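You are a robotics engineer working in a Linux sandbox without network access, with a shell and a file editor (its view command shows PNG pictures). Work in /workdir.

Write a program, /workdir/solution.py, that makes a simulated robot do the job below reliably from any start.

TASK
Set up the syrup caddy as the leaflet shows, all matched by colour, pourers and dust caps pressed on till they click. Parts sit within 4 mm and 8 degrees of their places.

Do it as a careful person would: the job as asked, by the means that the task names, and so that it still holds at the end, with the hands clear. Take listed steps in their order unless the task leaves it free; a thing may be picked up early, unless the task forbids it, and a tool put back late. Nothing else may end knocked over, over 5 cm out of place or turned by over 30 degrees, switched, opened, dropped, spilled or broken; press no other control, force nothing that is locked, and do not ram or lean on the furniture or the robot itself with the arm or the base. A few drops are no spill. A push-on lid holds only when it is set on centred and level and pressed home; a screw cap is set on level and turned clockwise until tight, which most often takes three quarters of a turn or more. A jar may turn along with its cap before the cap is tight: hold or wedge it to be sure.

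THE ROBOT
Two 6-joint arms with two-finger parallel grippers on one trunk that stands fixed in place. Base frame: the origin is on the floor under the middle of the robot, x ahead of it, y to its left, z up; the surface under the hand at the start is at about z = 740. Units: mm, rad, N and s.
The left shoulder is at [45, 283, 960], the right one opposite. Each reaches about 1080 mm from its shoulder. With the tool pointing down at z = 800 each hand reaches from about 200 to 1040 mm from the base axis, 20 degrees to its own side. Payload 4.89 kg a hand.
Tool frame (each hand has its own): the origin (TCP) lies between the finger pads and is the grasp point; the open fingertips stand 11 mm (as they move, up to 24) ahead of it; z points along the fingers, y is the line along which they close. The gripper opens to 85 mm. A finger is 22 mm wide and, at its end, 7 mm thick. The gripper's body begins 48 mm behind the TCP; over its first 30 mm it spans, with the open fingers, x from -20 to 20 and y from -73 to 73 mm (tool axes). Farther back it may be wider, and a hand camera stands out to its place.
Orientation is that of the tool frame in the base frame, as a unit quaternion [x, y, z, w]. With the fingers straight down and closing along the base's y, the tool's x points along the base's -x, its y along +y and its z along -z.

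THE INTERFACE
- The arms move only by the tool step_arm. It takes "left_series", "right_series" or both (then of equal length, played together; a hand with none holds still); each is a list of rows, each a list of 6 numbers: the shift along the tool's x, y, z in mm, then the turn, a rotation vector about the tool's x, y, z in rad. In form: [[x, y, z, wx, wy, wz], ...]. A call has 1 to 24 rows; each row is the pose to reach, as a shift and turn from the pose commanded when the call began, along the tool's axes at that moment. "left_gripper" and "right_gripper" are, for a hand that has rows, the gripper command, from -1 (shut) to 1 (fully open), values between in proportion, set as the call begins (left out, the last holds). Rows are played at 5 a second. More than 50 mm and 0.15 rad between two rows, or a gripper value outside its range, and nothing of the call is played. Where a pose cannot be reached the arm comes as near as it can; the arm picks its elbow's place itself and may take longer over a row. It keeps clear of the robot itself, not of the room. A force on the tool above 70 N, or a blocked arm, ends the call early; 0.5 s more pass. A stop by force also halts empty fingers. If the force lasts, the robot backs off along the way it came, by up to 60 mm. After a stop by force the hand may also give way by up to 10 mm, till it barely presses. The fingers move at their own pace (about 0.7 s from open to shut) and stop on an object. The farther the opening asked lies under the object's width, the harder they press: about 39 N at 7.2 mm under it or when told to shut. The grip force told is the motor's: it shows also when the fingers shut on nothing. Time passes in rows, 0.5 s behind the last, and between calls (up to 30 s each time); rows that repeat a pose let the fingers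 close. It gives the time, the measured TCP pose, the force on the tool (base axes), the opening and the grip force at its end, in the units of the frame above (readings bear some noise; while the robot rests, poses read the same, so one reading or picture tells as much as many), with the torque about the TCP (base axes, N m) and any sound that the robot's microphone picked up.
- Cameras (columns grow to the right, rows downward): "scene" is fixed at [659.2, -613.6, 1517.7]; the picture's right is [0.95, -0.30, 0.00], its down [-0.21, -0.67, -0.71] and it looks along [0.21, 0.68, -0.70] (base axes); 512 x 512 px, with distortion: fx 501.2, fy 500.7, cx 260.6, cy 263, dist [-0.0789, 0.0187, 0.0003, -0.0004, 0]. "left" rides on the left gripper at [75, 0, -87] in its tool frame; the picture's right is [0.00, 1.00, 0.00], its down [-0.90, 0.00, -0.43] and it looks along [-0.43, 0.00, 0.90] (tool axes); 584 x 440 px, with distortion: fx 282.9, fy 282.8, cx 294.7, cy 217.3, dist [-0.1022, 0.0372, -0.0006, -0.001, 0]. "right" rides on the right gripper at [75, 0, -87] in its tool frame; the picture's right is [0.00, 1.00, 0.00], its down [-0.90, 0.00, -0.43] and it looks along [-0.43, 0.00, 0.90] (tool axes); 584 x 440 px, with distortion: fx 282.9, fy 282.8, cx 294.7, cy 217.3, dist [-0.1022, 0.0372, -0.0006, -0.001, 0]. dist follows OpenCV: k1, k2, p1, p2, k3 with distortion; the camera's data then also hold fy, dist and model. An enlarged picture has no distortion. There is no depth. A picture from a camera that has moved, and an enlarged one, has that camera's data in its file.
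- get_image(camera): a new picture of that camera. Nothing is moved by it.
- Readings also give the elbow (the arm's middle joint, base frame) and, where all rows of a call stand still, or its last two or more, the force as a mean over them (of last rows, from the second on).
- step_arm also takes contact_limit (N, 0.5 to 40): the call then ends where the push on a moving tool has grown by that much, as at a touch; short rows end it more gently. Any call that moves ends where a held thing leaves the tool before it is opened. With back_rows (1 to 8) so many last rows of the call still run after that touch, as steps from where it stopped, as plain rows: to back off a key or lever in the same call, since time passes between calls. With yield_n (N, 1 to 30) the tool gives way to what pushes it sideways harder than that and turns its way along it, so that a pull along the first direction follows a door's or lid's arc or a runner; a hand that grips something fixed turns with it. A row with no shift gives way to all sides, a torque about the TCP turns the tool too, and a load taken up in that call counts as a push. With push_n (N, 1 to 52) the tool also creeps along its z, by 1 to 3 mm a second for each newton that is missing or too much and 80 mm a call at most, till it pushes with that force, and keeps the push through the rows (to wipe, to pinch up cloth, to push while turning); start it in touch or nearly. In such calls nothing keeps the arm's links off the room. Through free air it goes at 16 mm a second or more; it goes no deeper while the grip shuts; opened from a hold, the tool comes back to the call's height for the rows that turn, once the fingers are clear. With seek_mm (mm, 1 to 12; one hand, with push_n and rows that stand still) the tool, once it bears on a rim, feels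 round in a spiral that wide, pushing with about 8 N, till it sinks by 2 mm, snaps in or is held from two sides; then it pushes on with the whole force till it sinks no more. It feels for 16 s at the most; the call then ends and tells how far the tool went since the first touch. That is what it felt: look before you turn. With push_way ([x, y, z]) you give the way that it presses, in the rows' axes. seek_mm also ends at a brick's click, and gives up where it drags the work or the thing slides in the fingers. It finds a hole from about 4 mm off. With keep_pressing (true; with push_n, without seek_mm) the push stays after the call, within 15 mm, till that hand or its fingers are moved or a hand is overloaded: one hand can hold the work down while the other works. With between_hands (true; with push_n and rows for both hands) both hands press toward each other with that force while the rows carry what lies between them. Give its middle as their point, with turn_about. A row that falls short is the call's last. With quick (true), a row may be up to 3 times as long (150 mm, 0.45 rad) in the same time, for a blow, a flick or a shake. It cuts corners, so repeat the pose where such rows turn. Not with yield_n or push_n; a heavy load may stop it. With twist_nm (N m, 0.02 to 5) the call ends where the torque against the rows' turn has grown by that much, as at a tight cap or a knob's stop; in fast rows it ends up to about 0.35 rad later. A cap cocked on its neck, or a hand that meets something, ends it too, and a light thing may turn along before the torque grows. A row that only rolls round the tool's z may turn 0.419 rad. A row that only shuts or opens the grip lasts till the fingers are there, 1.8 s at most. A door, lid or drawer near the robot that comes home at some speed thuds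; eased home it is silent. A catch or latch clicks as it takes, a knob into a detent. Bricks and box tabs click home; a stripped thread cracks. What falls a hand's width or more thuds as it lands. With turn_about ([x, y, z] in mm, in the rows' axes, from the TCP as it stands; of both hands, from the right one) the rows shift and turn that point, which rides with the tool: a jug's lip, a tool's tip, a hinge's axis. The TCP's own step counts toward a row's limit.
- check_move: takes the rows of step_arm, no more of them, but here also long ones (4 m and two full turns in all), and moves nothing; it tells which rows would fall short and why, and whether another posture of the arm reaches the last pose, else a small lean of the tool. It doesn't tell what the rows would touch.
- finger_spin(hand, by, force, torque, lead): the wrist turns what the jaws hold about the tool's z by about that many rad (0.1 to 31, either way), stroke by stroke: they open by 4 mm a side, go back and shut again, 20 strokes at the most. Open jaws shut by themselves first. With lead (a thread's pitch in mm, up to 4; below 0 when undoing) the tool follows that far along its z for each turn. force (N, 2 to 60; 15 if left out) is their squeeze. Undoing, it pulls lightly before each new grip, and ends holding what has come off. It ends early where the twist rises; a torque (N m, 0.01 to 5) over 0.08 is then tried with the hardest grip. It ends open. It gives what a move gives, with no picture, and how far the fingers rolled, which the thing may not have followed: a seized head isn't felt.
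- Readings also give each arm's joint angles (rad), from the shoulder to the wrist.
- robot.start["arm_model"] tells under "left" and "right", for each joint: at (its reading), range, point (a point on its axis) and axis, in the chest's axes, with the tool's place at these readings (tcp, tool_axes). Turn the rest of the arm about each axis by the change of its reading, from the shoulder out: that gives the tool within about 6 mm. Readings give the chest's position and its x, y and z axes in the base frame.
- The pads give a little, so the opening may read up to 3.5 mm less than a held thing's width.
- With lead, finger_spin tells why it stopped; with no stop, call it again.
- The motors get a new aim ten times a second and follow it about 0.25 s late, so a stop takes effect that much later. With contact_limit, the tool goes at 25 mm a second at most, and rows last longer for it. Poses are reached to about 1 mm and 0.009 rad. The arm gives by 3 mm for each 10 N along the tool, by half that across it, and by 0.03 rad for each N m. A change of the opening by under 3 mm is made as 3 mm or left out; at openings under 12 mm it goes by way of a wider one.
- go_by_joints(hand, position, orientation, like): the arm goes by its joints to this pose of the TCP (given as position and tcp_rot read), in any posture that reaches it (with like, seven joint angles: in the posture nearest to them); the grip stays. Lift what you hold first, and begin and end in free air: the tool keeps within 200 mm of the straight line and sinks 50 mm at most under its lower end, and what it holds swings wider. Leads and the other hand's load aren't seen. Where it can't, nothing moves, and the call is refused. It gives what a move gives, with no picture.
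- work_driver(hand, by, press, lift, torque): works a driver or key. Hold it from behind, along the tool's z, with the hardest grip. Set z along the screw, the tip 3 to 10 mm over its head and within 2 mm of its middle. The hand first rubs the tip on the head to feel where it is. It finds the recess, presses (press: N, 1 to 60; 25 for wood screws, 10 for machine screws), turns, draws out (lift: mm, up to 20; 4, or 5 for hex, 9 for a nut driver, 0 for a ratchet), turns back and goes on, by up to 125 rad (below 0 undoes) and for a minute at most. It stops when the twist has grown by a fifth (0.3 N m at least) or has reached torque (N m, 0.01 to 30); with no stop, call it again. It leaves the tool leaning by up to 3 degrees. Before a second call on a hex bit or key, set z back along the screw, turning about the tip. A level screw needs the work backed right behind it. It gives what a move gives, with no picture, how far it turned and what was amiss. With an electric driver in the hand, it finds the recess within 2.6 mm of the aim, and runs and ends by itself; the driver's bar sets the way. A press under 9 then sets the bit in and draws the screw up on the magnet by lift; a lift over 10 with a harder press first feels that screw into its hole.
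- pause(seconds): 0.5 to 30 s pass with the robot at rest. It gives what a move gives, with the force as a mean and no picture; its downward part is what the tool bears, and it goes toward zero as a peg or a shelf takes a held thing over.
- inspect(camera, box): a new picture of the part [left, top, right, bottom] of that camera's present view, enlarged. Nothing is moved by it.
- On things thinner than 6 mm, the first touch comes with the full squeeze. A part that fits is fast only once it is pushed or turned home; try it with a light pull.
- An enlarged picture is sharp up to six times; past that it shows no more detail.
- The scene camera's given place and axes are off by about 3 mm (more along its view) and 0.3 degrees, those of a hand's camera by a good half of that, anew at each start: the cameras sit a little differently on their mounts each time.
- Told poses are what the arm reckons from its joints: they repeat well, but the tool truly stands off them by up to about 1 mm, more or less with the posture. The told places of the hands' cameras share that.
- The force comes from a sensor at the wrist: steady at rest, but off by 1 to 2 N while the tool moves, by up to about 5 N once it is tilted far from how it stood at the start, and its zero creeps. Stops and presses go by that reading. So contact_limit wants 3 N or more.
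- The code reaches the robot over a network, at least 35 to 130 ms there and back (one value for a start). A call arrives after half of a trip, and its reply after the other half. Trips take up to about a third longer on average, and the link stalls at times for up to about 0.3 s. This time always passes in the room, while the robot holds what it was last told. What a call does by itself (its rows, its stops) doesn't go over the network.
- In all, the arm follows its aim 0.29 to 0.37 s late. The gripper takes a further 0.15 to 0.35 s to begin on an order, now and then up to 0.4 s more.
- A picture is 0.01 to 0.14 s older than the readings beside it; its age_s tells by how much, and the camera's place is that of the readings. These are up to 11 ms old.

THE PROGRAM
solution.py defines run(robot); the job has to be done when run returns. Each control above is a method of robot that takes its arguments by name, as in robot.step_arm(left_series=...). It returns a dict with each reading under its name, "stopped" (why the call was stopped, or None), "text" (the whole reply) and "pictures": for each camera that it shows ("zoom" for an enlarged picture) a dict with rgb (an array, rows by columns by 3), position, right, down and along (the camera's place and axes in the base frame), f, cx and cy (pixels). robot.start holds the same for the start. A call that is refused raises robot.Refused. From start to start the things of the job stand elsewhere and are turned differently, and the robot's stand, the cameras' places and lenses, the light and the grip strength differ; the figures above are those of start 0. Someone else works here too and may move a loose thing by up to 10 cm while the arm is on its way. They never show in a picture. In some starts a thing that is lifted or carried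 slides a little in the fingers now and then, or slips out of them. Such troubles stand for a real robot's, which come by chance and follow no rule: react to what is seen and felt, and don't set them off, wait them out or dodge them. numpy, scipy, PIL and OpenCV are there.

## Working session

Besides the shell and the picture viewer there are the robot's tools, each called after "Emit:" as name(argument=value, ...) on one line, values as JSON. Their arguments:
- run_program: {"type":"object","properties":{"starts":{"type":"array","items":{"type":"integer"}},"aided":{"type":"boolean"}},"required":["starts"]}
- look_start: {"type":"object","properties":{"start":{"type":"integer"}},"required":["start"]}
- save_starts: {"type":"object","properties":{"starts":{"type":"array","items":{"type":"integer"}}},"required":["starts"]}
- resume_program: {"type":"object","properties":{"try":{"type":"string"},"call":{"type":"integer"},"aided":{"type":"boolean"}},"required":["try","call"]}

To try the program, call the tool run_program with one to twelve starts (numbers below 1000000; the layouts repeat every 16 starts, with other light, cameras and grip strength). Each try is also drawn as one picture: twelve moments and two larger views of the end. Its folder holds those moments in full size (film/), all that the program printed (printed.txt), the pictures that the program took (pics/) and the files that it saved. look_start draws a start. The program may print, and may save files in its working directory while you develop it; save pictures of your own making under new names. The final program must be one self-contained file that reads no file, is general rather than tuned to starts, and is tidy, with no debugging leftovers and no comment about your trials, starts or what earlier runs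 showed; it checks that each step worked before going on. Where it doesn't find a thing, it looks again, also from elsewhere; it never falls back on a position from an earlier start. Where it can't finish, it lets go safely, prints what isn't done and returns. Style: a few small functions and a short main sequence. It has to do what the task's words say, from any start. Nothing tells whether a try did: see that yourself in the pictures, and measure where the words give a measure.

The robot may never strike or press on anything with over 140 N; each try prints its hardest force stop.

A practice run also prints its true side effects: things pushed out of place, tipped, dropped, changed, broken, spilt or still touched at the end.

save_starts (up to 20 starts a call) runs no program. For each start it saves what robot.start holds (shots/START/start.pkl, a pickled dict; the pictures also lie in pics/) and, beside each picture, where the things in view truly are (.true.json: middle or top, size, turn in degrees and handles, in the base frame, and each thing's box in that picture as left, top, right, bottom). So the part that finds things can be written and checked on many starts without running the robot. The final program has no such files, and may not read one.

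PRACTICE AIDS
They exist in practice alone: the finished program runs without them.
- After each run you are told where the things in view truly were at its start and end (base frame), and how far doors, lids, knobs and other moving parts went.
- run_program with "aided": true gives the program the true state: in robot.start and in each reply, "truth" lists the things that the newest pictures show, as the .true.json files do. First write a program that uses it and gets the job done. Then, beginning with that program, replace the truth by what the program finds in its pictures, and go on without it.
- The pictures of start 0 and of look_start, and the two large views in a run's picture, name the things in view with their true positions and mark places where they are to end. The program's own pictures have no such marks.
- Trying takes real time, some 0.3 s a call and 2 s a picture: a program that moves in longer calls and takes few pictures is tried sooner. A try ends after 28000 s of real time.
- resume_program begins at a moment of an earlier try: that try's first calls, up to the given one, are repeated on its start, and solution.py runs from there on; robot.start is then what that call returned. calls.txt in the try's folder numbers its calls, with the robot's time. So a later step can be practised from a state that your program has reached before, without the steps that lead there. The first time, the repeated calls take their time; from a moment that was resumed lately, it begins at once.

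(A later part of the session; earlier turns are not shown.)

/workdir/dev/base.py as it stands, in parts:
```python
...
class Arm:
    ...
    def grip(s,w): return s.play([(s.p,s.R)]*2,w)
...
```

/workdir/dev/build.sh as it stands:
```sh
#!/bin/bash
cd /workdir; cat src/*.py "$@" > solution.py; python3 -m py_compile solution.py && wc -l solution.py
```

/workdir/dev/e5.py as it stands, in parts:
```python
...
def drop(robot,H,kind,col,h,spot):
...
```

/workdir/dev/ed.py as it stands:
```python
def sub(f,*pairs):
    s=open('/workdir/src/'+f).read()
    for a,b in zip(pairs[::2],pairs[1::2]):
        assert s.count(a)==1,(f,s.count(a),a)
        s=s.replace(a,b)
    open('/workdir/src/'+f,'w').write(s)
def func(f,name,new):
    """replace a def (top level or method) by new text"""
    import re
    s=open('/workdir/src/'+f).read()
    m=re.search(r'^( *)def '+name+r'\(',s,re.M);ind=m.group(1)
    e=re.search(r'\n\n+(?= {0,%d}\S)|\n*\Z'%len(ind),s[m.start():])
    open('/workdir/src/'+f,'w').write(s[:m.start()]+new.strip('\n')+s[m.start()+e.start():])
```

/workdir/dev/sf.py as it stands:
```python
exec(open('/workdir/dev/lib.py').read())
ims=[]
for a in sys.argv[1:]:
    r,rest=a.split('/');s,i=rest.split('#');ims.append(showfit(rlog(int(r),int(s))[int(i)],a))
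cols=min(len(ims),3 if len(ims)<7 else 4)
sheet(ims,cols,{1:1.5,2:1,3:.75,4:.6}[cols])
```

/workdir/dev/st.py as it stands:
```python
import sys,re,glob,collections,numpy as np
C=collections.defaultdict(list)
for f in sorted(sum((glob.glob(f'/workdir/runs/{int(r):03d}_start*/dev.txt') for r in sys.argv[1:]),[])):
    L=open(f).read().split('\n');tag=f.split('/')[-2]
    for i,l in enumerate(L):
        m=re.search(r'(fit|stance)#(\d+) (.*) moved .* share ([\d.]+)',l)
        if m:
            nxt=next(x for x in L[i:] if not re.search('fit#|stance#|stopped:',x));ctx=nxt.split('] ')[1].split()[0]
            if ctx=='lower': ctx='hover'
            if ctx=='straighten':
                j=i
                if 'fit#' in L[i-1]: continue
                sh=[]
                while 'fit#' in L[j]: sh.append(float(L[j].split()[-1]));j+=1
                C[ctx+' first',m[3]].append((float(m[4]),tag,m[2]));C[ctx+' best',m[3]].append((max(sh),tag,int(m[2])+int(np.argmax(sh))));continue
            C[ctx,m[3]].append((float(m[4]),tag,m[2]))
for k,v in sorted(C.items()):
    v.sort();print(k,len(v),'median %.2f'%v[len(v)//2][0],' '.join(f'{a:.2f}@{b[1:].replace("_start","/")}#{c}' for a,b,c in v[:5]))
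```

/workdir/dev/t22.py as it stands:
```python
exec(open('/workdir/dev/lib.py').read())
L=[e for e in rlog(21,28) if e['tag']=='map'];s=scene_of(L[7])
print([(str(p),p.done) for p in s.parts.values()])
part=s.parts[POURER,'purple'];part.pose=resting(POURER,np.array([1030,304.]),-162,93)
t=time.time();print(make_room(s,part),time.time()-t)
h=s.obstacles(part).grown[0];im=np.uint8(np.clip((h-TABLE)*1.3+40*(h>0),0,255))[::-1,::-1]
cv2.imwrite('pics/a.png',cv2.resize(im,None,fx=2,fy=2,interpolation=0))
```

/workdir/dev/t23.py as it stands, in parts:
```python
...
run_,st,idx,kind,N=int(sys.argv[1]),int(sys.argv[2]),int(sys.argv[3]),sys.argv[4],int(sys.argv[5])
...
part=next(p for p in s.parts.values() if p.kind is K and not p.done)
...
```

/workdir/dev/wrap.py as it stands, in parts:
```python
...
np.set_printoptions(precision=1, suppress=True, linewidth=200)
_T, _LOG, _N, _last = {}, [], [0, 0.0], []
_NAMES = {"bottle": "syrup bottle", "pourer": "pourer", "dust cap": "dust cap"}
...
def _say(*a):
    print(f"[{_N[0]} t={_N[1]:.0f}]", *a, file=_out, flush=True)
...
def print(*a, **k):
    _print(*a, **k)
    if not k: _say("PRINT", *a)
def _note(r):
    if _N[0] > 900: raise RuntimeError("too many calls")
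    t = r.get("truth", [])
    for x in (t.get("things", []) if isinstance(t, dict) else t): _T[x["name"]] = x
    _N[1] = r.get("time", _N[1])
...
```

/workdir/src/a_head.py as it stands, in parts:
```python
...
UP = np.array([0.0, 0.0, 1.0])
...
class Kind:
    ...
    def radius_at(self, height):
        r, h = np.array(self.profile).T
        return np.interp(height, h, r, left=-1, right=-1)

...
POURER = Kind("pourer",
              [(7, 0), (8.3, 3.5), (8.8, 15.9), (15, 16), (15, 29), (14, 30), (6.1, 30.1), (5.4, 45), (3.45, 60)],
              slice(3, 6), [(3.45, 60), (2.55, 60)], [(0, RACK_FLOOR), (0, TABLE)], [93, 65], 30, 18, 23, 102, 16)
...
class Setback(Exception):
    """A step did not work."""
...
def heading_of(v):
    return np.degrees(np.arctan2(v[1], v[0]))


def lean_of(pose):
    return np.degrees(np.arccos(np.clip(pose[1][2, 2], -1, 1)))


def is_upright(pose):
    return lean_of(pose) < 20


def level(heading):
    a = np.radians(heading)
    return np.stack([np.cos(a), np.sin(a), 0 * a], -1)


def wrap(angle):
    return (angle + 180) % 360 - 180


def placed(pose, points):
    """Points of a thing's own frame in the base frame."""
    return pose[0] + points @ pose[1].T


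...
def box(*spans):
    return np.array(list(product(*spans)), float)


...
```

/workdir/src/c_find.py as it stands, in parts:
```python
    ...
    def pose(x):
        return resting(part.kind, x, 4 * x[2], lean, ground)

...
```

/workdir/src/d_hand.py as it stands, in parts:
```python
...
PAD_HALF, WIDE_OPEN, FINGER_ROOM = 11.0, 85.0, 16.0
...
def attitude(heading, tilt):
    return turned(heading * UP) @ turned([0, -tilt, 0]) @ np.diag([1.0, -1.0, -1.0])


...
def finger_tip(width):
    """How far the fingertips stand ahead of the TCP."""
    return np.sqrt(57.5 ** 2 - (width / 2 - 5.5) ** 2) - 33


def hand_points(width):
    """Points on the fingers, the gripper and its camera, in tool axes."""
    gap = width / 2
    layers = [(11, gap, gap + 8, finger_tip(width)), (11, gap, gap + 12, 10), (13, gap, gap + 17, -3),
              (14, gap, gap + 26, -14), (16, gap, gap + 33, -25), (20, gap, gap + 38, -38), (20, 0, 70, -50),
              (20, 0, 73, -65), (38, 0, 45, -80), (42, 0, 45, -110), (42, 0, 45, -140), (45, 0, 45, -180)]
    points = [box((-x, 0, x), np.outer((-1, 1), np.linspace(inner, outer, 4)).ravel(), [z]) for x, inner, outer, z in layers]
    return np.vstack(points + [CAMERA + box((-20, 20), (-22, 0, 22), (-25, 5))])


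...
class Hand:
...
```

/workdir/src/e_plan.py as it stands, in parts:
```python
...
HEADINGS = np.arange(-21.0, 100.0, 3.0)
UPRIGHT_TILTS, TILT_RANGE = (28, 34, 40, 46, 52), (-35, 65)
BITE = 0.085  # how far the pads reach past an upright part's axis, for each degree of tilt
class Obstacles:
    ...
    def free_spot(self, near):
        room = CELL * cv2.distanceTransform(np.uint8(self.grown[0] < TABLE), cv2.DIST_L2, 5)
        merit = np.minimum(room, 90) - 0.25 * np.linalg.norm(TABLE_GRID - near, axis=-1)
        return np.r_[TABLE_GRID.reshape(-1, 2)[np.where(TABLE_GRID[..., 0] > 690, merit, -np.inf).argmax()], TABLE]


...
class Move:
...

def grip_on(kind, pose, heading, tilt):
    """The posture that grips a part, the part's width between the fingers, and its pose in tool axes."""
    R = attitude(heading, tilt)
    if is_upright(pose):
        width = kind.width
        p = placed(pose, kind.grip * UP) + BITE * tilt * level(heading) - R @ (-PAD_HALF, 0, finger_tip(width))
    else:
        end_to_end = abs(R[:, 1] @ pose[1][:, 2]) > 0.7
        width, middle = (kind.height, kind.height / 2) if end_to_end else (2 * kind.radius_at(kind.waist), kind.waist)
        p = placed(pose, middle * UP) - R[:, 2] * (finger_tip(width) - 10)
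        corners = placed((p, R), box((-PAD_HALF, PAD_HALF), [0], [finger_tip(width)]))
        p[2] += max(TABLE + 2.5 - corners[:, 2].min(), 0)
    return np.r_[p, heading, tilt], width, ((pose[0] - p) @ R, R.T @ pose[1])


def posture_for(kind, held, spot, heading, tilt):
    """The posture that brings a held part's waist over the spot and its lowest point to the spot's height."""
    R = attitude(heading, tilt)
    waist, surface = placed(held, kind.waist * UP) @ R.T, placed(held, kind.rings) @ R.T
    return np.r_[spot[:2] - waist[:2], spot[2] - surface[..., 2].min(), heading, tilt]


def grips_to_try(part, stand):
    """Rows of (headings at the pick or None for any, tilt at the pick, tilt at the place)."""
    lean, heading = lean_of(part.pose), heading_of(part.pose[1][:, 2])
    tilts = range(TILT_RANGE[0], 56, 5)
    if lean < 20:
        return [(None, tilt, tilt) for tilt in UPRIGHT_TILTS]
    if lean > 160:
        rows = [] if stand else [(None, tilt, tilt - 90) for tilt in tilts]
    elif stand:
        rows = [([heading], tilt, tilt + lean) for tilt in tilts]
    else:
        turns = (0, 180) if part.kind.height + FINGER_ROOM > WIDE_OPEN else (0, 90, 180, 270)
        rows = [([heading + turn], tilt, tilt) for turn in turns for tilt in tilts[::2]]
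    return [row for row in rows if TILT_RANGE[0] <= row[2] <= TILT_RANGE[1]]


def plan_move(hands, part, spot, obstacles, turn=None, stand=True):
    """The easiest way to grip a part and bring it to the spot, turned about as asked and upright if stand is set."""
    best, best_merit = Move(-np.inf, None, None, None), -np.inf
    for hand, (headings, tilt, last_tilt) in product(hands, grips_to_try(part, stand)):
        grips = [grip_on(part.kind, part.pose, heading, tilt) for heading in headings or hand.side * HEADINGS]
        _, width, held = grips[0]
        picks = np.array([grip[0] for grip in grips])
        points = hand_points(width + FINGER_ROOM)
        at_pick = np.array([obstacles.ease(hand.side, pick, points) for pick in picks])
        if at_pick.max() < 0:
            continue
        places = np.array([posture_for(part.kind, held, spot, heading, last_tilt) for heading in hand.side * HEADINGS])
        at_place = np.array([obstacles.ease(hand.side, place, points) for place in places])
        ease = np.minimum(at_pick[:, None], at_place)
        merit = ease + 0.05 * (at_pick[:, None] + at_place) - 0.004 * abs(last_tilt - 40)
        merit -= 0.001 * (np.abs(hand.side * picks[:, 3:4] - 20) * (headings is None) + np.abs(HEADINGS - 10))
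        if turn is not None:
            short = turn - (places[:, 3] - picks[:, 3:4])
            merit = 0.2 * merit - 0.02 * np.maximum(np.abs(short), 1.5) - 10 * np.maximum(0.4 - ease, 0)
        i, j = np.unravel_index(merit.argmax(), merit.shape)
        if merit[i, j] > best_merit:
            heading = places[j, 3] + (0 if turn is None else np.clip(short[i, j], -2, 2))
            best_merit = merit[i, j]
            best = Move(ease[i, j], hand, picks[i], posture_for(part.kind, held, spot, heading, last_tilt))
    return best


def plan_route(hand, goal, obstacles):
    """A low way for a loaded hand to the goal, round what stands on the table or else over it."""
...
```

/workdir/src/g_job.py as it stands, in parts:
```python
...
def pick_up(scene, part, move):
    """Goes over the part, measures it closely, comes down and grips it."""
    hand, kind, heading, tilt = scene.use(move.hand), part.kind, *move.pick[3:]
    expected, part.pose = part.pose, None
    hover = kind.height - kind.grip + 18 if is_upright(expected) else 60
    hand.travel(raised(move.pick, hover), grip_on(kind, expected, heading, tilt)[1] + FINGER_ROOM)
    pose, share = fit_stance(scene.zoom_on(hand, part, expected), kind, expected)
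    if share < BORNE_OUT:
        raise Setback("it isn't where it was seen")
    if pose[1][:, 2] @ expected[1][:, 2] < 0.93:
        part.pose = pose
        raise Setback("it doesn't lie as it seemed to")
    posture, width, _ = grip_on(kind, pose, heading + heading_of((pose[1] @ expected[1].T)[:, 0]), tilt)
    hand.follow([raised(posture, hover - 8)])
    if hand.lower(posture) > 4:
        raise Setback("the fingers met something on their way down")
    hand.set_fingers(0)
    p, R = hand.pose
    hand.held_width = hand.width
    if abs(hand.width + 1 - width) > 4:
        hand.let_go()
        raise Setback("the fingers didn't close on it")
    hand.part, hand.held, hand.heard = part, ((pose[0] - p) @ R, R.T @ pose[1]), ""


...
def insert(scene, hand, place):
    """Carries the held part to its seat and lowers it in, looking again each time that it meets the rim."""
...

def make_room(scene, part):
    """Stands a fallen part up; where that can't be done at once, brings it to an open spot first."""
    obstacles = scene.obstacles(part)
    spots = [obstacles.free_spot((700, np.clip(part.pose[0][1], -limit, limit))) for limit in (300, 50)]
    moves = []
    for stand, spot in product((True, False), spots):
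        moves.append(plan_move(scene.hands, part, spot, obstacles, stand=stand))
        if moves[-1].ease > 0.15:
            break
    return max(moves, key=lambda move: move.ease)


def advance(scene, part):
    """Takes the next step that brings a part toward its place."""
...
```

View /workdir/pics/a.png

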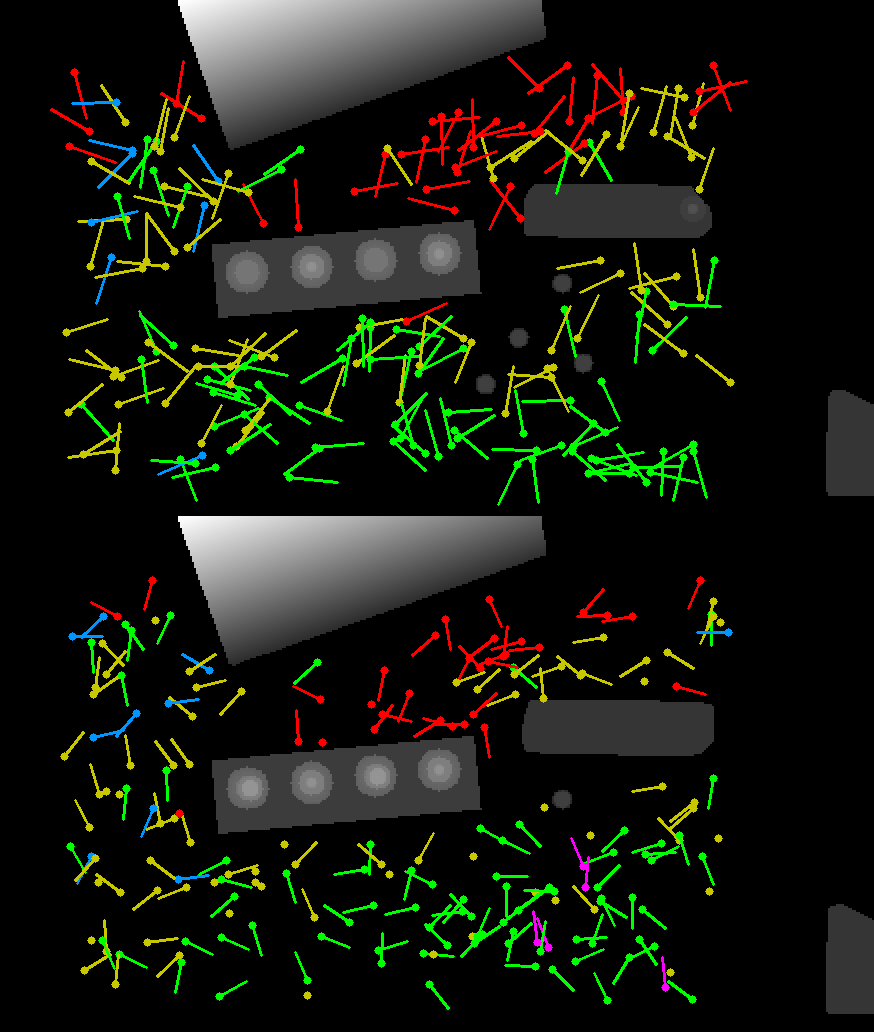

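```bash
cd /workdir && python3 - <<'E'
import sys;sys.path.insert(0,'dev')
from ed import *
func('e_plan.py','grip_on','''
def grip_on(kind, pose, heading, tilt):
    """The posture that grips a part, the part's width between the fingers, and its pose in tool axes."""
    R = attitude(heading, tilt)
    if is_upright(pose):
        width = kind.width
        p = placed(pose, kind.grip * UP) + BITE * tilt * level(heading) - R @ (-PAD_HALF, 0, finger_tip(width))
    else:
        waist = placed(pose, kind.waist * UP)
        across = (placed(pose, kind.rings) - waist) @ R[:, 1]
        width = min(np.ptp(across), WIDE_OPEN)
        p = waist + R @ (0, (across.min() + across.max()) / 2, 10 - finger_tip(width))
        corners = placed((p, R), box((-PAD_HALF, PAD_HALF), [0], [finger_tip(min(width, 2 * kind.radius_at(kind.waist)))]))
        p[2] += max(placed(pose, kind.rings)[..., 2].min() + 2.5 - corners[:, 2].min(), 0)
    return np.r_[p, heading, tilt], width, ((pose[0] - p) @ R, R.T @ pose[1])
''')
func('e_plan.py','grips_to_try','''
def grips_to_try(part, stand):
    """Rows of (heading at the pick or None for any, tilt at the pick, tilt at the place, how unsure the grip is)."""
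    lean, heading = lean_of(part.pose), heading_of(part.pose[1][:, 2])
    tilts = range(TILT_RANGE[0], 56, 5)
    if lean < 20:
        rows = [(None, tilt, tilt, 0) for tilt in UPRIGHT_TILTS]
    elif lean > 160:
        rows = [] if stand else [(None, tilt, tilt - 90, 0) for tilt in tilts]
    elif stand:
        rows = [(heading, tilt, tilt + lean, 0) for tilt in tilts]
    else:
        rows = [(heading + skew, tilt, tilt, 2 * abs(np.sin(np.radians(skew))))
                for skew in range(0, 360, 15) for tilt in tilts[::2]]
    return [row for row in rows if TILT_RANGE[0] <= row[2] <= TILT_RANGE[1]]
''')
func('e_plan.py','plan_move','''
def plan_move(hands, part, spot, obstacles, turn=None, stand=True):
    """The easiest way to grip a part and bring it to the spot, turned about as asked and upright if stand is set."""
    best, best_merit = Move(-np.inf, None, None, None), -np.inf
    for hand, (fixed, tilt, last_tilt, risk) in product(hands, grips_to_try(part, stand)):
        headings = hand.side * HEADINGS
        grips = [grip_on(part.kind, part.pose, heading, tilt) for heading in (headings if fixed is None else [fixed])]
        _, width, held = grips[0]
        picks, points = np.array([grip[0] for grip in grips]), hand_points(width + FINGER_ROOM)
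        at_pick = np.array([obstacles.ease(hand.side, pick, points) for pick in picks])
        if at_pick.max() < 0 or width + FINGER_ROOM > WIDE_OPEN:
            continue
        places = [posture_for(part.kind, held, spot, heading, last_tilt) for heading in headings]
        at_place = np.array([obstacles.ease(hand.side, place, points) for place in places])
        ease = np.minimum(at_pick[:, None], at_place)
        merit = ease + 0.05 * (at_pick[:, None] + at_place) - 0.004 * abs(last_tilt - 40)
        merit -= 0.001 * (np.abs(hand.side * picks[:, 3:4] - 20) * (fixed is None) + np.abs(HEADINGS - 10))
        if turn is not None:
            short = wrap(turn - (headings - picks[:, 3:4]))
            merit = 0.2 * merit - 0.02 * np.maximum(np.abs(short), 1.5) - 10 * np.maximum(0.4 - ease, 0)
        merit -= 2 * risk + 100 * (ease < 0)
        i, j = np.unravel_index(merit.argmax(), merit.shape)
        if merit[i, j] > best_merit:
            heading = headings[j] + (0 if turn is None else np.clip(short[i, j], -2, 2))
            best_merit = merit[i, j]
            best = Move(ease[i, j], hand, picks[i], posture_for(part.kind, held, spot, heading, last_tilt))
    return best
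''')
func('g_job.py','make_room','''
def make_room(scene, part):
    """Stands a fallen part up; where that can't be done at once, lays it on an open spot, its top toward the robot."""
    obstacles = scene.obstacles(part)
    spots = [obstacles.free_spot((700, np.clip(part.pose[0][1], -limit, limit))) for limit in (300, 50)]
    turn = None if lean_of(part.pose) > 160 else wrap(180 - heading_of(part.pose[1][:, 2]))
    moves = []
    for stand, spot in product((True, False), spots):
        moves.append(plan_move(scene.hands, part, spot, obstacles, None if stand else turn, stand))
        if moves[-1].ease > 0.15:
            break
    return max(moves, key=lambda move: move.ease)
''')
sub('d_hand.py','gap = width / 2\n    layers','gap = min(width, WIDE_OPEN) / 2\n    layers','(11, gap, gap + 8, finger_tip(width))','(11, gap, gap + 8, finger_tip(2 * gap))')
sub('g_job.py','if abs(hand.width + 1 - width) > 4:','if hand.width < 8 or is_upright(pose) and abs(hand.width + 1 - width) > 4:')
E
cat > dev/cov.sh <<'E'
export OMP_NUM_THREADS=1 OPENBLAS_NUM_THREADS=1
python3 dev/t23.py 21 $1 7 pourer 200 > /tmp/a.txt & python3 dev/t23.py 21 $1 11 cap 200 > /tmp/b.txt; wait; tail -4 /tmp/a.txt | cut -c1-400; tail -4 /tmp/b.txt | cut -c1-400
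python3 -c "
import cv2,numpy as np
cv2.imwrite('pics/a.png',np.vstack([cv2.imread('pics/pourer.png'),cv2.imread('pics/cap.png')]))"
E
python3 dev/t22.py | tail -1; bash dev/cov.sh 28
```

```text
Move(ease=np.float64(0.39999999999999997), hand=<__main__.FakeHand object at 0x7fd425fe7770>, pick=array([1024.31,  303.21,  768.64,  168.  ,  -25.  ]), place=array([699.01, 305.65, 768.64,  80.  , -25.  ])) 0.3331105709075928
[((0, False), 27), ((1, True), 77), ((2, True), 87), ((3, True), 9)] 142.81804656982422
[((0, False), 25), ((1, True), 77), ((2, True), 87), ((3, True), 11)] 121.31787610054016
```

View /workdir/pics/a.png

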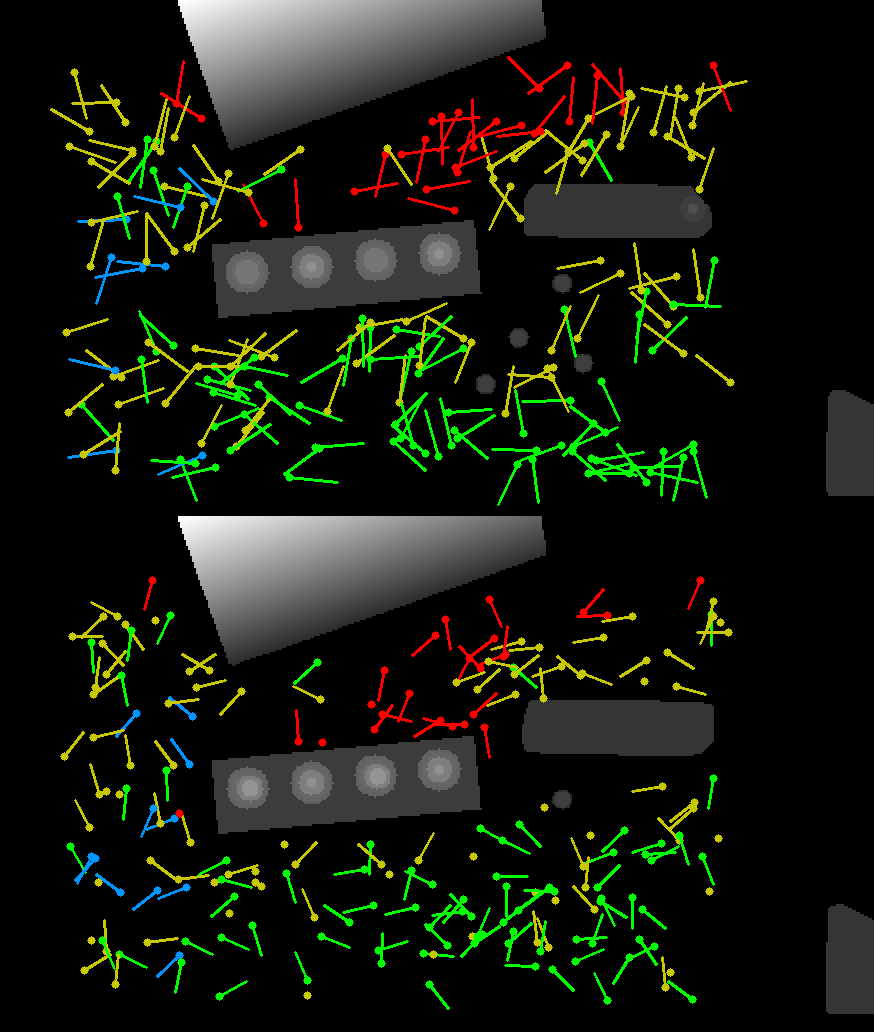

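```bash
cd /workdir && sed -i 's/if _N\[0\] > 900/if _N[0] > _MOST[0]/; s/^_T, _LOG, _N, _last = {}, \[\], \[0, 0.0\], \[\]/_T, _LOG, _N, _MOST = {}, [], [0, 0.0], [900]/' dev/wrap.py && cat > dev/xdrop.py <<'E'

_MOST[0] = 1500
_CHANCE = {"bottle": 0.25, "pourer": 0.5, "dust cap": 0.5}
_play, _plan, _rng = Hand.play, {}, []
def _p(s, poses, width=None, **o):
    if not _rng: _rng.append(np.random.default_rng(int(abs(s.first_view.rgb.sum())) % 100000))
    if s.part and not o and width is None:
        k = str(s.part)
        if k not in _plan: _plan[k] = int(_rng[0].uniform(1, 55 if s.part.kind is POURER else 40)) if _rng[0].random() < _CHANCE[s.part.kind.name] else 10**9
        n = _plan[k]; _plan[k] -= len(poses)
        if n < len(poses):
            _plan[k] = 10**9
            if n: _play(s, poses[:n])
            part, s.part = s.part, None
            _say("DROP", part, "from", placed(s.pose, s.held[0]))
            _play(s, [poses[n]] * 4, s.held_width + 20); _play(s, [s.pose] * 6, 0); s.part = part
            raise Setback("DROPPED")
    return _play(s, poses, width, **o)
Hand.play = _p
E
dev/build.sh dev/wrap.py dev/xdrop.py
```

```text
1335 solution.py
```

Emit:
run_program(starts=[32,33,34,35], aided=true)

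```text
start 32: the program ran to its end; ended at 1228 s after 641 calls; force stops 0; side effects: none; picture: runs/022_start32/film.png
truly, at the start (base frame, mm): marble syrup caddy middle [872.0, 128.0, 757.0], turned -80.0 degrees; purple syrup bottle middle [726.0, 222.0, 799.0], turned -126.0 degrees; red syrup bottle middle [960.0, 441.0, 799.0], turned -71.0 degrees; blue syrup bottle middle [955.0, 357.0, 799.0], turned -69.0 degrees; yellow syrup bottle middle [845.0, 385.0, 799.0], turned -123.0 degrees; purple pourer middle [945.0, -251.0, 776.0], turned -92.0 degrees; purple dust cap middle [862.0, -165.0, 759.0], turned -123.0 degrees; red pourer middle [948.0, -135.0, 776.0], turned -92.0 degrees; red dust cap middle [823.0, -281.0, 759.0], turned -59.0 degrees; blue pourer middle [943.0, -309.0, 776.0], turned -92.0 degrees; blue dust cap middle [747.0, -44.0, 759.0], turned -71.0 degrees; yellow pourer middle [947.0, -193.0, 776.0], turned -92.0 degrees; yellow dust cap middle [716.0, -198.0, 759.0], turned -105.0 degrees
truly, at the end (base frame, mm): marble syrup caddy middle [872.0, 128.0, 757.0], turned -80.0 degrees; purple syrup bottle middle [856.0, 246.0, 809.0], turned -79.0 degrees; red syrup bottle middle [871.0, 169.0, 809.0], turned -81.0 degrees; blue syrup bottle middle [885.0, 90.0, 809.0], turned -81.0 degrees; yellow syrup bottle middle [898.0, 11.0, 809.0], turned -80.0 degrees; purple pourer middle [856.0, 246.0, 882.0], turned -27.0 degrees; purple dust cap middle [856.0, 246.0, 901.0], turned -136.0 degrees; red pourer middle [871.0, 169.0, 882.0], turned -88.0 degrees; red dust cap middle [871.0, 169.0, 901.0], turned 155.0 degrees; blue pourer middle [885.0, 90.0, 882.0], turned 99.0 degrees; blue dust cap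 middle [885.0, 90.0, 901.0], turned -135.0 degrees; yellow pourer middle [898.0, 11.0, 882.0], turned -43.0 degrees; yellow dust cap middle [898.0, 11.0, 901.0], turned -116.0 degrees
the yellow bottle: DROPPED
the red pourer: DROPPED
the purple pourer: DROPPED
the blue pourer: DROPPED
the purple pourer: it doesn't lie as it seemed to
the blue dust cap: DROPPED
the purple dust cap: DROPPED
the red dust cap: DROPPED
The caddy is set up.

start 33: the program ran to its end; ended at 850 s after 466 calls; force stops 0; side effects: none; picture: runs/022_start33/film.png
truly, at the start (base frame, mm): marble syrup caddy middle [851.0, 116.0, 757.0], turned -67.0 degrees; purple syrup bottle middle [818.0, 346.0, 799.0], turned -67.0 degrees; red syrup bottle middle [958.0, 489.0, 799.0], turned -111.0 degrees; blue syrup bottle middle [1005.0, 332.0, 799.0], turned -92.0 degrees; yellow syrup bottle middle [821.0, 448.0, 799.0], turned -79.0 degrees; purple pourer middle [917.0, -220.0, 776.0], turned -87.0 degrees; purple dust cap middle [748.0, -143.0, 759.0], turned -85.0 degrees; red pourer middle [911.0, -104.0, 776.0], turned -87.0 degrees; red dust cap middle [789.0, -245.0, 759.0], turned -100.0 degrees; blue pourer middle [920.0, -278.0, 776.0], turned -87.0 degrees; blue dust cap middle [834.0, -97.0, 759.0], turned -103.0 degrees; yellow pourer middle [914.0, -162.0, 776.0], turned -87.0 degrees; yellow dust cap middle [850.0, -258.0, 759.0], turned -88.0 degrees; beech pourer rest middle [916.0, -191.0, 751.0], turned -87.0 degrees
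truly, at the end (base frame, mm): marble syrup caddy middle [851.0, 116.0, 757.0], turned -67.0 degrees; purple syrup bottle middle [808.0, 230.0, 809.0], turned -66.0 degrees; red syrup bottle middle [841.0, 156.0, 809.0], turned -65.0 degrees; blue syrup bottle middle [871.0, 83.0, 809.0], turned -64.0 degrees; yellow syrup bottle middle [904.0, 10.0, 809.0], turned -65.0 degrees; purple pourer middle [808.0, 230.0, 882.0], turned 108.0 degrees; purple dust cap middle [808.0, 230.0, 901.0], turned -106.0 degrees; red pourer middle [841.0, 156.0, 882.0], turned -78.0 degrees; red dust cap middle [841.0, 156.0, 901.0], turned -87.0 degrees; blue pourer middle [871.0, 83.0, 882.0], turned -60.0 degrees; blue dust cap middle [871.0, 83.0, 901.0], turned -152.0 degrees; yellow pourer middle [904.0, 10.0, 882.0], turned -40.0 degrees; yellow dust cap middle [904.0, 10.0, 901.0], turned -77.0 degrees; beech pourer rest middle [913.0, -193.0, 751.0], turned -87.0 degrees
the purple pourer: DROPPED
the blue pourer: DROPPED
the blue dust cap: DROPPED
the purple dust cap: DROPPED
The caddy is set up.

start 34: the program ran to its end; ended at 712 s after 429 calls; force stops 0; side effects: none; picture: runs/022_start34/film.png
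truly, at the start (base frame, mm): marble syrup caddy middle [893.0, 135.0, 757.0], turned -102.0 degrees; purple syrup bottle middle [858.0, 374.0, 799.0], turned -85.0 degrees; red syrup bottle middle [961.0, 436.0, 799.0], turned -112.0 degrees; blue syrup bottle middle [972.0, 358.0, 799.0], turned -90.0 degrees; yellow syrup bottle middle [757.0, 338.0, 799.0], turned -71.0 degrees; purple pourer middle [930.0, -211.0, 776.0], turned -87.0 degrees; purple dust cap middle [749.0, -94.0, 759.0], turned -64.0 degrees; red pourer middle [924.0, -95.0, 776.0], turned -87.0 degrees; red dust cap middle [796.0, -160.0, 759.0], turned -124.0 degrees; blue pourer middle [933.0, -269.0, 776.0], turned -87.0 degrees; blue dust cap middle [727.0, -16.0, 759.0], turned -75.0 degrees; yellow pourer middle [927.0, -153.0, 776.0], turned -87.0 degrees; yellow dust cap middle [858.0, -127.0, 759.0], turned -89.0 degrees; beech pourer rest middle [928.0, -182.0, 751.0], turned -87.0 degrees
truly, at the end (base frame, mm): marble syrup caddy middle [893.0, 135.0, 757.0], turned -102.0 degrees; purple syrup bottle middle [924.0, 252.0, 809.0], turned -102.0 degrees; red syrup bottle middle [907.0, 172.0, 809.0], turned -102.0 degrees; blue syrup bottle middle [891.0, 95.0, 809.0], turned -101.0 degrees; yellow syrup bottle middle [874.0, 16.0, 809.0], turned -103.0 degrees; purple pourer middle [924.0, 252.0, 882.0], turned -17.0 degrees; purple dust cap middle [924.0, 252.0, 901.0], turned -74.0 degrees; red pourer middle [907.0, 172.0, 882.0], turned -75.0 degrees; red dust cap middle [907.0, 172.0, 901.0], turned -137.0 degrees; blue pourer middle [891.0, 95.0, 882.0], turned -75.0 degrees; blue dust cap middle [891.0, 95.0, 901.0], turned -114.0 degrees; yellow pourer middle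 [816.0, 42.0, 768.0], turned -64.0 degrees; yellow dust cap middle [858.0, -127.0, 759.0], turned -89.0 degrees; beech pourer rest middle [928.0, -182.0, 751.0], turned -87.0 degrees
the yellow pourer: DROPPED
the purple pourer: DROPPED
the yellow pourer: no hand can get at it
the yellow pourer: no hand can get at it
the yellow pourer: no hand can get at it
the yellow pourer: no hand can get at it
the yellow pourer: no hand can get at it
the yellow pourer: no hand can get at it
the yellow pourer: no hand can get at it
the yellow pourer: no hand can get at it
the yellow pourer: no hand can get at it
the yellow pourer: no hand can get at it
the yellow pourer: no hand can get at it
the blue dust cap: DROPPED
the purple dust cap: DROPPED
Not done: the yellow dust cap, the yellow pourer

start 35: the program ran to its end; ended at 1281 s after 733 calls; force stops 0; side effects: none; picture: runs/022_start35/film.png
truly, at the start (base frame, mm): marble syrup caddy middle [868.0, 135.0, 757.0], turned -113.0 degrees; purple syrup bottle middle [818.0, 367.0, 799.0], turned -84.0 degrees; red syrup bottle middle [961.0, 448.0, 799.0], turned -87.0 degrees; blue syrup bottle middle [991.0, 365.0, 799.0], turned -100.0 degrees; yellow syrup bottle middle [915.0, 362.0, 799.0], turned -85.0 degrees; purple pourer middle [924.0, -259.0, 776.0], turned -98.0 degrees; purple dust cap middle [793.0, -114.0, 759.0], turned -110.0 degrees; red pourer middle [940.0, -144.0, 776.0], turned -98.0 degrees; red dust cap middle [813.0, -242.0, 759.0], turned -65.0 degrees; blue pourer middle [916.0, -316.0, 776.0], turned -98.0 degrees; blue dust cap middle [777.0, -65.0, 759.0], turned -67.0 degrees; yellow pourer middle [932.0, -201.0, 776.0], turned -98.0 degrees; yellow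 dust cap middle [851.0, -164.0, 759.0], turned -118.0 degrees
truly, at the end (base frame, mm): marble syrup caddy middle [868.0, 135.0, 757.0], turned -113.0 degrees; purple syrup bottle middle [920.0, 243.0, 809.0], turned -114.0 degrees; red syrup bottle middle [889.0, 169.0, 809.0], turned -114.0 degrees; blue syrup bottle middle [857.0, 97.0, 809.0], turned -113.0 degrees; yellow syrup bottle middle [825.0, 23.0, 809.0], turned -113.0 degrees; purple pourer middle [920.0, 243.0, 882.0], turned 30.0 degrees; purple dust cap middle [920.0, 243.0, 901.0], turned -109.0 degrees; red pourer middle [889.0, 169.0, 882.0], turned 172.0 degrees; red dust cap middle [889.0, 169.0, 901.0], turned -42.0 degrees; blue pourer middle [857.0, 97.0, 882.0], turned -86.0 degrees; blue dust cap middle [176.0, -39.0, 56.0], turned -83.0 degrees; yellow pourer middle [825.0, 23.0, 882.0], turned -11.0 degrees; yellow dust cap middle [825.0, 23.0, 901.0], turned -107.0 degrees; beech pourer rest middle [928.0, -230.0, 751.0], turned -98.0 degrees
the blue bottle: DROPPED
the red bottle: DROPPED
the red bottle: it can't be found
the red pourer: DROPPED
the yellow pourer: DROPPED
the purple pourer: DROPPED
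the blue dust cap: DROPPED
the purple dust cap: DROPPED
the blue dust cap: it can't be found
the blue dust cap: it can't be found
the blue dust cap: it can't be found
the blue dust cap: it can't be found
the blue dust cap: it can't be found
the blue dust cap: it can't be found
the blue dust cap: it can't be found
the blue dust cap: it can't be found
the blue dust cap: it can't be found
the blue dust cap: it can't be found
the blue dust cap: it can't be found
Not done: the blue dust cap
```

```bash
cd /workdir && cat > dev/dr.py <<'E'
import sys,re,glob
for f in sorted(glob.glob(f'/workdir/runs/{int(sys.argv[1]):03d}_start{sys.argv[2] if len(sys.argv)>2 else "*"}/dev.txt')):
    print('==',f.split('/')[-2]);S={};order=[];cur=None
    for l in open(f):
        n=l[1:].split()[0] if l[0]=='[' else ''
        m=re.search(r'DROP (the .*) from \[(.*)\]',l)
        if m: S[m[1]]=[f'{n}: drop@'+','.join(f'{float(a):.0f}' for a in m[2].split())];order.append(m[1]);continue
        m=re.search(r'advance ---- (.*)',l)
        if m: cur=m[1]
        m=re.search(r'find (the \w+ (?:bottle|pourer|dust cap)) (None|\[(.*?)\] lean ([\d.]+)(?: err \[(.*?)\])?)',l)
        if m and int(n)>60:
            if m[1] not in S: S[m[1]]=[f'{n}: (moved)'];order.append(m[1])
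            t='None' if m[2]=='None' else ','.join(f'{float(a):.0f}' for a in m[3].split())+f'/{float(m[4]):.0f}'+(' ERR'+str([round(float(a)) for a in m[5].split()]) if m[5] and max(abs(float(a)) for a in m[5].split())>3.5 else '')
            if S[m[1]][-1]!=t: S[m[1]].append(t)
        m=re.search(r'PRINT (the .*?): (.*)',l)
        if m and 'DROPPED' not in l:
            if m[1] not in S: S[m[1]]=[f'{n}:'];order.append(m[1])
            if f'!{m[2]}' not in S[m[1]][-1]: S[m[1]].append(f'{n}!{m[2]}')
        if re.search(r'\] (set_down|insert) ',l) and cur in S: S[cur].append(l.split()[2][:3])
        if 'FOLLOW' in l and 'DROP' not in prev or 'TEXT' in l or 'Error' in l or ('stopped:' in l and 'stopped: None' not in l and 'changed by as much' not in l): print('   ',l.strip()[:230])
        prev=l
    for k in order:
        if S[k][0].endswith('(moved)') and S[k][2:]==['ins'] and 'purple pourer' in k: continue
        print(' ',k[4:],' > '.join(S[k]))
E
python3 dev/dr.py 22; python3 dev/st.py 21 22
```

```text
== 022_start32
    [123 t=192] FOLLOW left from [839.7 382.6 866.   18.1  46. ] to [821.2 -36.3 914.5  50.   46. ] ended [744.5 288.  880.   26.7  45.9] ease 0.48813239504813066 1
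    [230 t=388] FOLLOW right from [ 944.7 -133.5  787.8  -20.7   40.1] to [783.3 157.9 925.1   6.   40. ] ended [ 936.9 -130.2  814.1  -20.2   40. ] ease 1 1
    [278 t=488] FOLLOW right from [ 940.2 -244.7  787.   -50.8   52.2] to [764.5 229.  923.1  15.   52. ] ended [775.9   5.6 794.9 -14.4  52.1] ease 1 1
    [296 t=528] FOLLOW right from [ 939.8 -307.1  788.6  -21.1   40. ] to [794.7  92.2 925.1  -9.   40. ] ended [805.   -9.9 826.  -11.8  40. ] ease 1 1
    [460 t=869] FOLLOW left from [797.   76.3 959.    9.6  39.8] to [881.6  90.6 960.8   9.   40.4] ended [853.1  85.6 959.2   9.   40.5] ease 1 1
    [476 t=900] FOLLOW left from [ 859.3 -165.6  774.     0.1   39.8] to [768.7 229.2 959.6  12.   40. ] ended [781.6 -58.6 787.7   4.1  39.7] ease 1 1
    [523 t=996] FOLLOW right from [ 819.6 -279.5  774.   -21.    39.9] to [783.8 156.4 959.6   6.   40. ] ended [764.2 121.3 787.4   3.5  40.1] ease 1 1
  yellow bottle 121: drop@761,301,755 > 695,288,799/0 > ins
  red pourer 228: drop@948,-134,772 > 778,-132,770/0 > ins
  purple pourer 276: drop@788,-3,754 > 825,-25,755/92 > 307!it doesn't lie as it seemed to > set > 685,41,758/66 > set > 695,46,770/0 > ins
  blue pourer 294: drop@809,-19,783 > 739,46,755/92 > set > 693,44,770/0 > ins
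  blue dust cap 458: drop@843,82,925 > 696,-5,750/94 > set > 701,11,759/0 > ins
  purple dust cap 474: drop@790,-65,754 > 753,-95,759/0 > ins
  red dust cap 521: drop@770,108,754 > 743,125,751/93 > set > 699,116,759/0 > ins
== 022_start33
    [236 t=403] FOLLOW right from [ 912.5 -219.2  789.8  -54.    40. ] to [721.7 208.9 925.3   3.   40. ] ended [ 875.6 -193.2  815.5  -48.8   40. ] ease 1 1
    [256 t=445] FOLLOW right from [788.1  59.8 925.8   6.1  34.2] to [869.5  82.3 926.2   6.   34. ] ended [870.   82.7 926.3   6.1  34.2] ease 1 1
    [344 t=622] FOLLOW left from [785.6  58.4 959.8   9.1  39.9] to [867.2  81.9 960.5   9.   40.3] ended [812.8  66.5 959.8   9.   40. ] ease 1 1
    [361 t=656] FOLLOW left from [ 744.  -145.1  773.9   21.1   39.6] to [722.6 201.9 959.8  12.   40. ] ended [721.9 201.7 834.5  12.   40. ] ease 1 1
  purple pourer 234: drop@890,-204,772 > 796,-172,754/94 > set > 694,-230,770/0 > ins
  blue pourer 254: drop@871,81,882 > 872,83,882/0
  blue dust cap 342: drop@803,61,926 > 789,50,759/0 > ins
  purple dust cap 359: drop@727,202,785 > 725,204,759/0 > ins
== 022_start34
    [208 t=333] FOLLOW right from [ 924.2 -148.   787.8  -57.4   45.9] to [785.9  33.6 924.2  -9.   46. ] ended [786.4  33.2 810.2  -9.1  45.7] ease 1 1
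    [244 t=399] FOLLOW left from [701.8  80.4 783.   21.   34.2] to [836.8 253.8 925.5  12.   34. ] ended [701.5  80.6 797.3  21.   34.2] ease 1 1
    [340 t=551] FOLLOW left from [887.4  95.4 959.3   9.   40.3] to [887.3  94.8 954.3   9.   40.3] ended [886.5  95.1 953.6   8.9  40.1] ease 1 1
    [356 t=580] FOLLOW left from [746.5 -98.  774.1  20.6  40.1] to [836.1 247.3 959.5  15.   40. ] ended [730.4 100.6 788.3  17.8  40.1] ease 1 1
  yellow pourer 206: drop@791,33,754 > 820,49,755/92 ERR[4, 7, -13] > 279!no hand can get at it
  purple pourer 242: drop@703,81,740 > 704,81,770/0 > ins
  purple pourer 242: drop@703,81,740 > 704,81,770/0 > ins
  blue dust cap 338: drop@892,94,921 > 892,94,901/0
  purple dust cap 354: drop@726,94,753 > 718,98,759/0 > ins
== 022_start35
    [124 t=186] FOLLOW left from [987.5 362.4 867.9  27.2  40.2] to [768.7 101.7 915.3  13.7  40. ] ended [908.1 345.6 885.9  24.7  40.6] ease 1 1
    [125 t=187]     step_arm stopped: stopped in row 3 (left hand): the held thing left the tool; the commanded pose is now the measured one heard: None
    [125 t=187] FOLLOW left from [908.1 345.6 885.9  24.7  40.6] to [908.1 345.6 975.   24.7  40.6] ended [908.1 345.4 938.2  24.6  40.3] ease 1 1
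    [139 t=210] FOLLOW left from [957.2 444.5 868.1  36.2  40.1] to [800.7 179.2 915.3   8.7  40. ] ended [905.7 402.1 886.1  31.1  40.7] ease 1 1
    [140 t=211]     step_arm stopped: stopped in row 3 (left hand): the held thing left the tool; the commanded pose is now the measured one heard: None
    [140 t=211] FOLLOW left from [905.7 402.1 886.1  31.1  40.7] to [905.7 402.1 975.   31.1  40.7] ended [906.4 402.1 938.   31.   40.3] ease 1 1
    [218 t=347] FOLLOW right from [ 938.  -138.2  788.3  -56.9   45.9] to [800.1 183.1 924.2   3.   46. ] ended [714.  -59.2 797.5 -28.6  46.2] ease 1 1
    [235 t=383] FOLLOW right from [ 931.2 -197.7  789.3  -57.    40.2] to [742.7  48.5 925.   -9.   40. ] ended [728.2 -84.8 799.5 -23.   40.2] ease 1 1
    [252 t=421] FOLLOW right from [ 923.1 -254.9  789.3  -66.    39.7] to [689.1  75.5 797.2  -9.   40. ] ended [715.4  -8.8 810.  -20.5  40. ] ease 1 1
    [466 t=859] FOLLOW right from [771.1 -61.5 771.6 -17.7  52.1] to [767.6 122.4 957.7  -9.   52. ] ended [740.8  56.1 791.4 -12.3  51.9] ease 1 1
    [467 t=860]     step_arm stopped: stopped in row 1 (right hand): the held thing left the tool; the commanded pose is now the measured one heard: None
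    [467 t=860] FOLLOW right from [740.8  56.1 791.4 -12.3  51.9] to [740.8  56.1 975.  -12.3  51.9] ended [740.6  56.5 801.3 -12.2  52.1] ease 1 1
    [490 t=902] FOLLOW left from [ 792.9 -116.5  774.8   21.1   40.3] to [830.9 249.9 959.5  12.   40. ] ended [711.3  31.  792.1  17.4  40.3] ease 1 1
  blue bottle 122: drop@921,347,753 > 921,347,799/0 > ins
  red bottle 137: drop@915,409,754 > 140!it can't be found > 910,404,799/0 > ins
  red pourer 216: drop@726,-66,763 > 675,-30,755/92 > set > 694,-37,770/0 > ins
  yellow pourer 233: drop@730,-101,755 > 764,-124,755/92 > set > 687,-124,755/93 > set > 688,-135,770/0 > ins
  purple pourer 250: drop@723,-22,766 > 770,-38,755/92 > set > 689,81,756/94 > set > 684,73,770/0 > ins
  blue dust cap 464: drop@742,42,759 > None > 609!it can't be found > None > 621!it can't be found > None > 633!it can't be found > None > 645!it can't be found > None > 657!it can't be found > None > 669!it can't be found > None > 681!it can't be found > None > 693!it can't be found > None > 705!it can't be found > None > 717!it can't be found > None > 729!it can't be found
  purple dust cap 488: drop@721,25,761 > 697,73,759/0 > ins
('PRINT', 'dust cap') 1 median 0.03 0.03@21/21#68
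('PRINT', 'pourer') 1 median 0.72 0.72@22/32#56
('advance', 'dust cap') 38 median 0.87 0.64@21/17#63 0.74@21/28#95 0.78@21/28#90 0.80@22/34#121 0.82@21/17#73
('advance', 'pourer') 39 median 0.65 0.47@21/23#42 0.52@21/21#56 0.56@21/19#55 0.57@21/21#41 0.57@21/23#71
('find', 'bottle') 44 median 0.83 0.68@22/35#2 0.69@21/19#2 0.72@21/19#3 0.73@22/32#3 0.74@21/28#2
('find', 'dust cap') 51 median 0.98 0.88@22/32#139 0.90@22/34#106 0.91@21/23#8 0.93@21/28#5 0.93@22/32#128
('find', 'pourer') 67 median 0.81 0.21@22/34#47 0.23@22/34#46 0.38@22/32#51 0.58@22/35#48 0.67@22/34#48
('hover', 'bottle') 46 median 0.98 0.75@21/23#30 0.90@21/20#29 0.91@21/28#24 0.94@21/20#24 0.94@22/32#28
('hover', 'dust cap') 49 median 0.87 0.79@21/19#57 0.80@21/17#65 0.81@21/17#70 0.81@21/23#98 0.81@22/33#92
('hover', 'pourer') 62 median 0.82 0.68@22/32#112 0.68@22/32#58 0.68@22/33#72 0.68@22/35#87 0.68@22/35#99
('measure_seat', 'bottle') 39 median 0.75 0.67@21/17#42 0.68@21/20#49 0.71@21/19#35 0.71@21/20#54 0.71@21/28#64
('measure_seat', 'pourer') 40 median 0.83 0.71@21/23#115 0.74@21/23#100 0.77@21/23#105 0.77@21/28#84 0.77@22/33#109
('read_label', 'bottle') 90 median 0.74 0.64@21/23#22 0.65@21/23#27 0.65@21/23#32 0.68@22/32#37 0.69@21/17#27
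('straighten best', 'bottle') 43 median 0.93 0.75@21/23#31 0.83@21/21#25 0.83@21/23#26 0.84@21/17#26 0.85@21/28#25
('straighten best', 'dust cap') 42 median 0.88 0.75@22/32#154 0.79@22/32#125 0.79@22/32#145 0.82@22/32#133 0.82@22/32#141
('straighten best', 'pourer') 49 median 0.77 0.63@22/32#95 0.63@22/35#68 0.68@22/33#35 0.69@21/28#38 0.70@21/23#74
('straighten first', 'bottle') 43 median 0.93 0.75@21/23#31 0.83@21/21#25 0.83@21/23#26 0.84@21/17#26 0.85@21/28#25
('straighten first', 'dust cap') 42 median 0.88 0.75@22/32#154 0.79@22/32#125 0.79@22/32#145 0.82@22/32#133 0.82@22/32#141
('straighten first', 'pourer') 49 median 0.77 0.54@22/32#88 0.55@22/34#34 0.59@22/35#59 0.68@22/33#35 0.69@21/28#38
```

```bash
cd /workdir && python3 dev/sf.py 22/34#46 22/34#47 22/34#48 22/32#51 22/32#56 22/35#48; grep -n "find the yellow pourer" runs/022_start34/dev.txt | head -3 | cut -c1-150; grep -A3 "^159 " runs/021_start21/moves.txt; grep -A3 "^465 " runs/022_start35/moves.txt;  grep -B12 -A6 "doesn't lie" runs/022_start32/dev.txt | cut -c1-200 | tail -12
```

```text
28:[51 t=62] find the yellow pourer [ 927.1 -153.8  776. ] lean 0.0 err [ 0.1 -0.8  0. ] yaw -87.0 (0.3s)
148:[216 t=341] find the yellow pourer [820.1  48.8 755.3] lean 91.7 err [  4.1   6.8 -12.7] yaw -64.0 (1.6s)
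159 t=245.2 left 22 {} [-132.9, 52.3, -129.8] -> [826.0, 416.2, 880.8] F [-1.3, -0.7, -3.6] w 0.0 
160 t=246.9 left 5 {} [60.8, 0.5, -71.9] -> [826.0, 416.3, 975.0] F [-1.2, -1.1, -3.7] w 0.0 
161 t=249.8 left 11 {'left_gripper': 1.0} [-157.9, 102.1, -282.4] -> [649.8, 149.8, 1088.7] F [-1.6, -1.3, -2.8] w 84.9 
162 t=252.9 right 12 {'right_gripper': 1.0} [-123.1, -335.3, -13.1] -> [650.5, -150.1, 1089.8] F [-0.7, 0.3, 1.4] w 85.1 
465 t=856.3 right 4 {'right_gripper': -0.09} [1.9, -13.8, 2.1] -> [740.7, 56.1, 790.3] F [-3.4, 1.1, 1.1] w 39.1 
466 t=858.8 right 6 {'right_gripper': -1.0} [0.0, 0.0, 0.0] -> [740.8, 56.1, 791.4] F [-3.4, 1.3, 0.7] w 17.1 
467 t=859.5 right 9 {} [144.5, 0.1, -113.3] -> [740.6, 56.5, 801.3] F [-3.4, 1.5, 0.7] w 0.0 
468 t=861.8 right 8 {} [137.1, -0.3, -106.6] -> [740.9, 56.4, 975.2] F [-3.3, 1.3, 1.0] w 0.0 thud
[302 t=535] advance ---- the purple pourer
[302 t=535] plan_move the purple pourer to [692.5  -7.5 740. ] ease -inf None None None (0.0s)
[302 t=535] plan_move the purple pourer to [692.5  -7.5 740. ] ease -inf None None None (0.0s)
[302 t=535] plan_move the purple pourer to [692.5  -7.5 740. ] ease 0.40 left [817.7 -22.7 768.1 175.9  -5. ] [692.5  -5.2 767.9  29.   -5. ] (1.2s)
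[307 t=551]    stance#56 pourer moved [-0.9 -4.3 -9.2] lean 64.3 share 0.72
[307 t=551] PRINT the purple pourer: it doesn't lie as it seemed to
[307 t=551] free_hand 
[307 t=551] free_hand 
[313 t=565] survey  (0.6s)
[313 t=565] advance ---- the blue pourer
[313 t=565] plan_move the blue pourer to [692.5  45.  740. ] ease 1.00 left [738.4  46.4 768.1 124.3 -35. ] [679.4  42.9 770.4   9.   56.8] (0.0s)
[317 t=576]    stance#58 pourer moved [ 2.3  0.2 -0.7] lean 93.8 share 0.68
```

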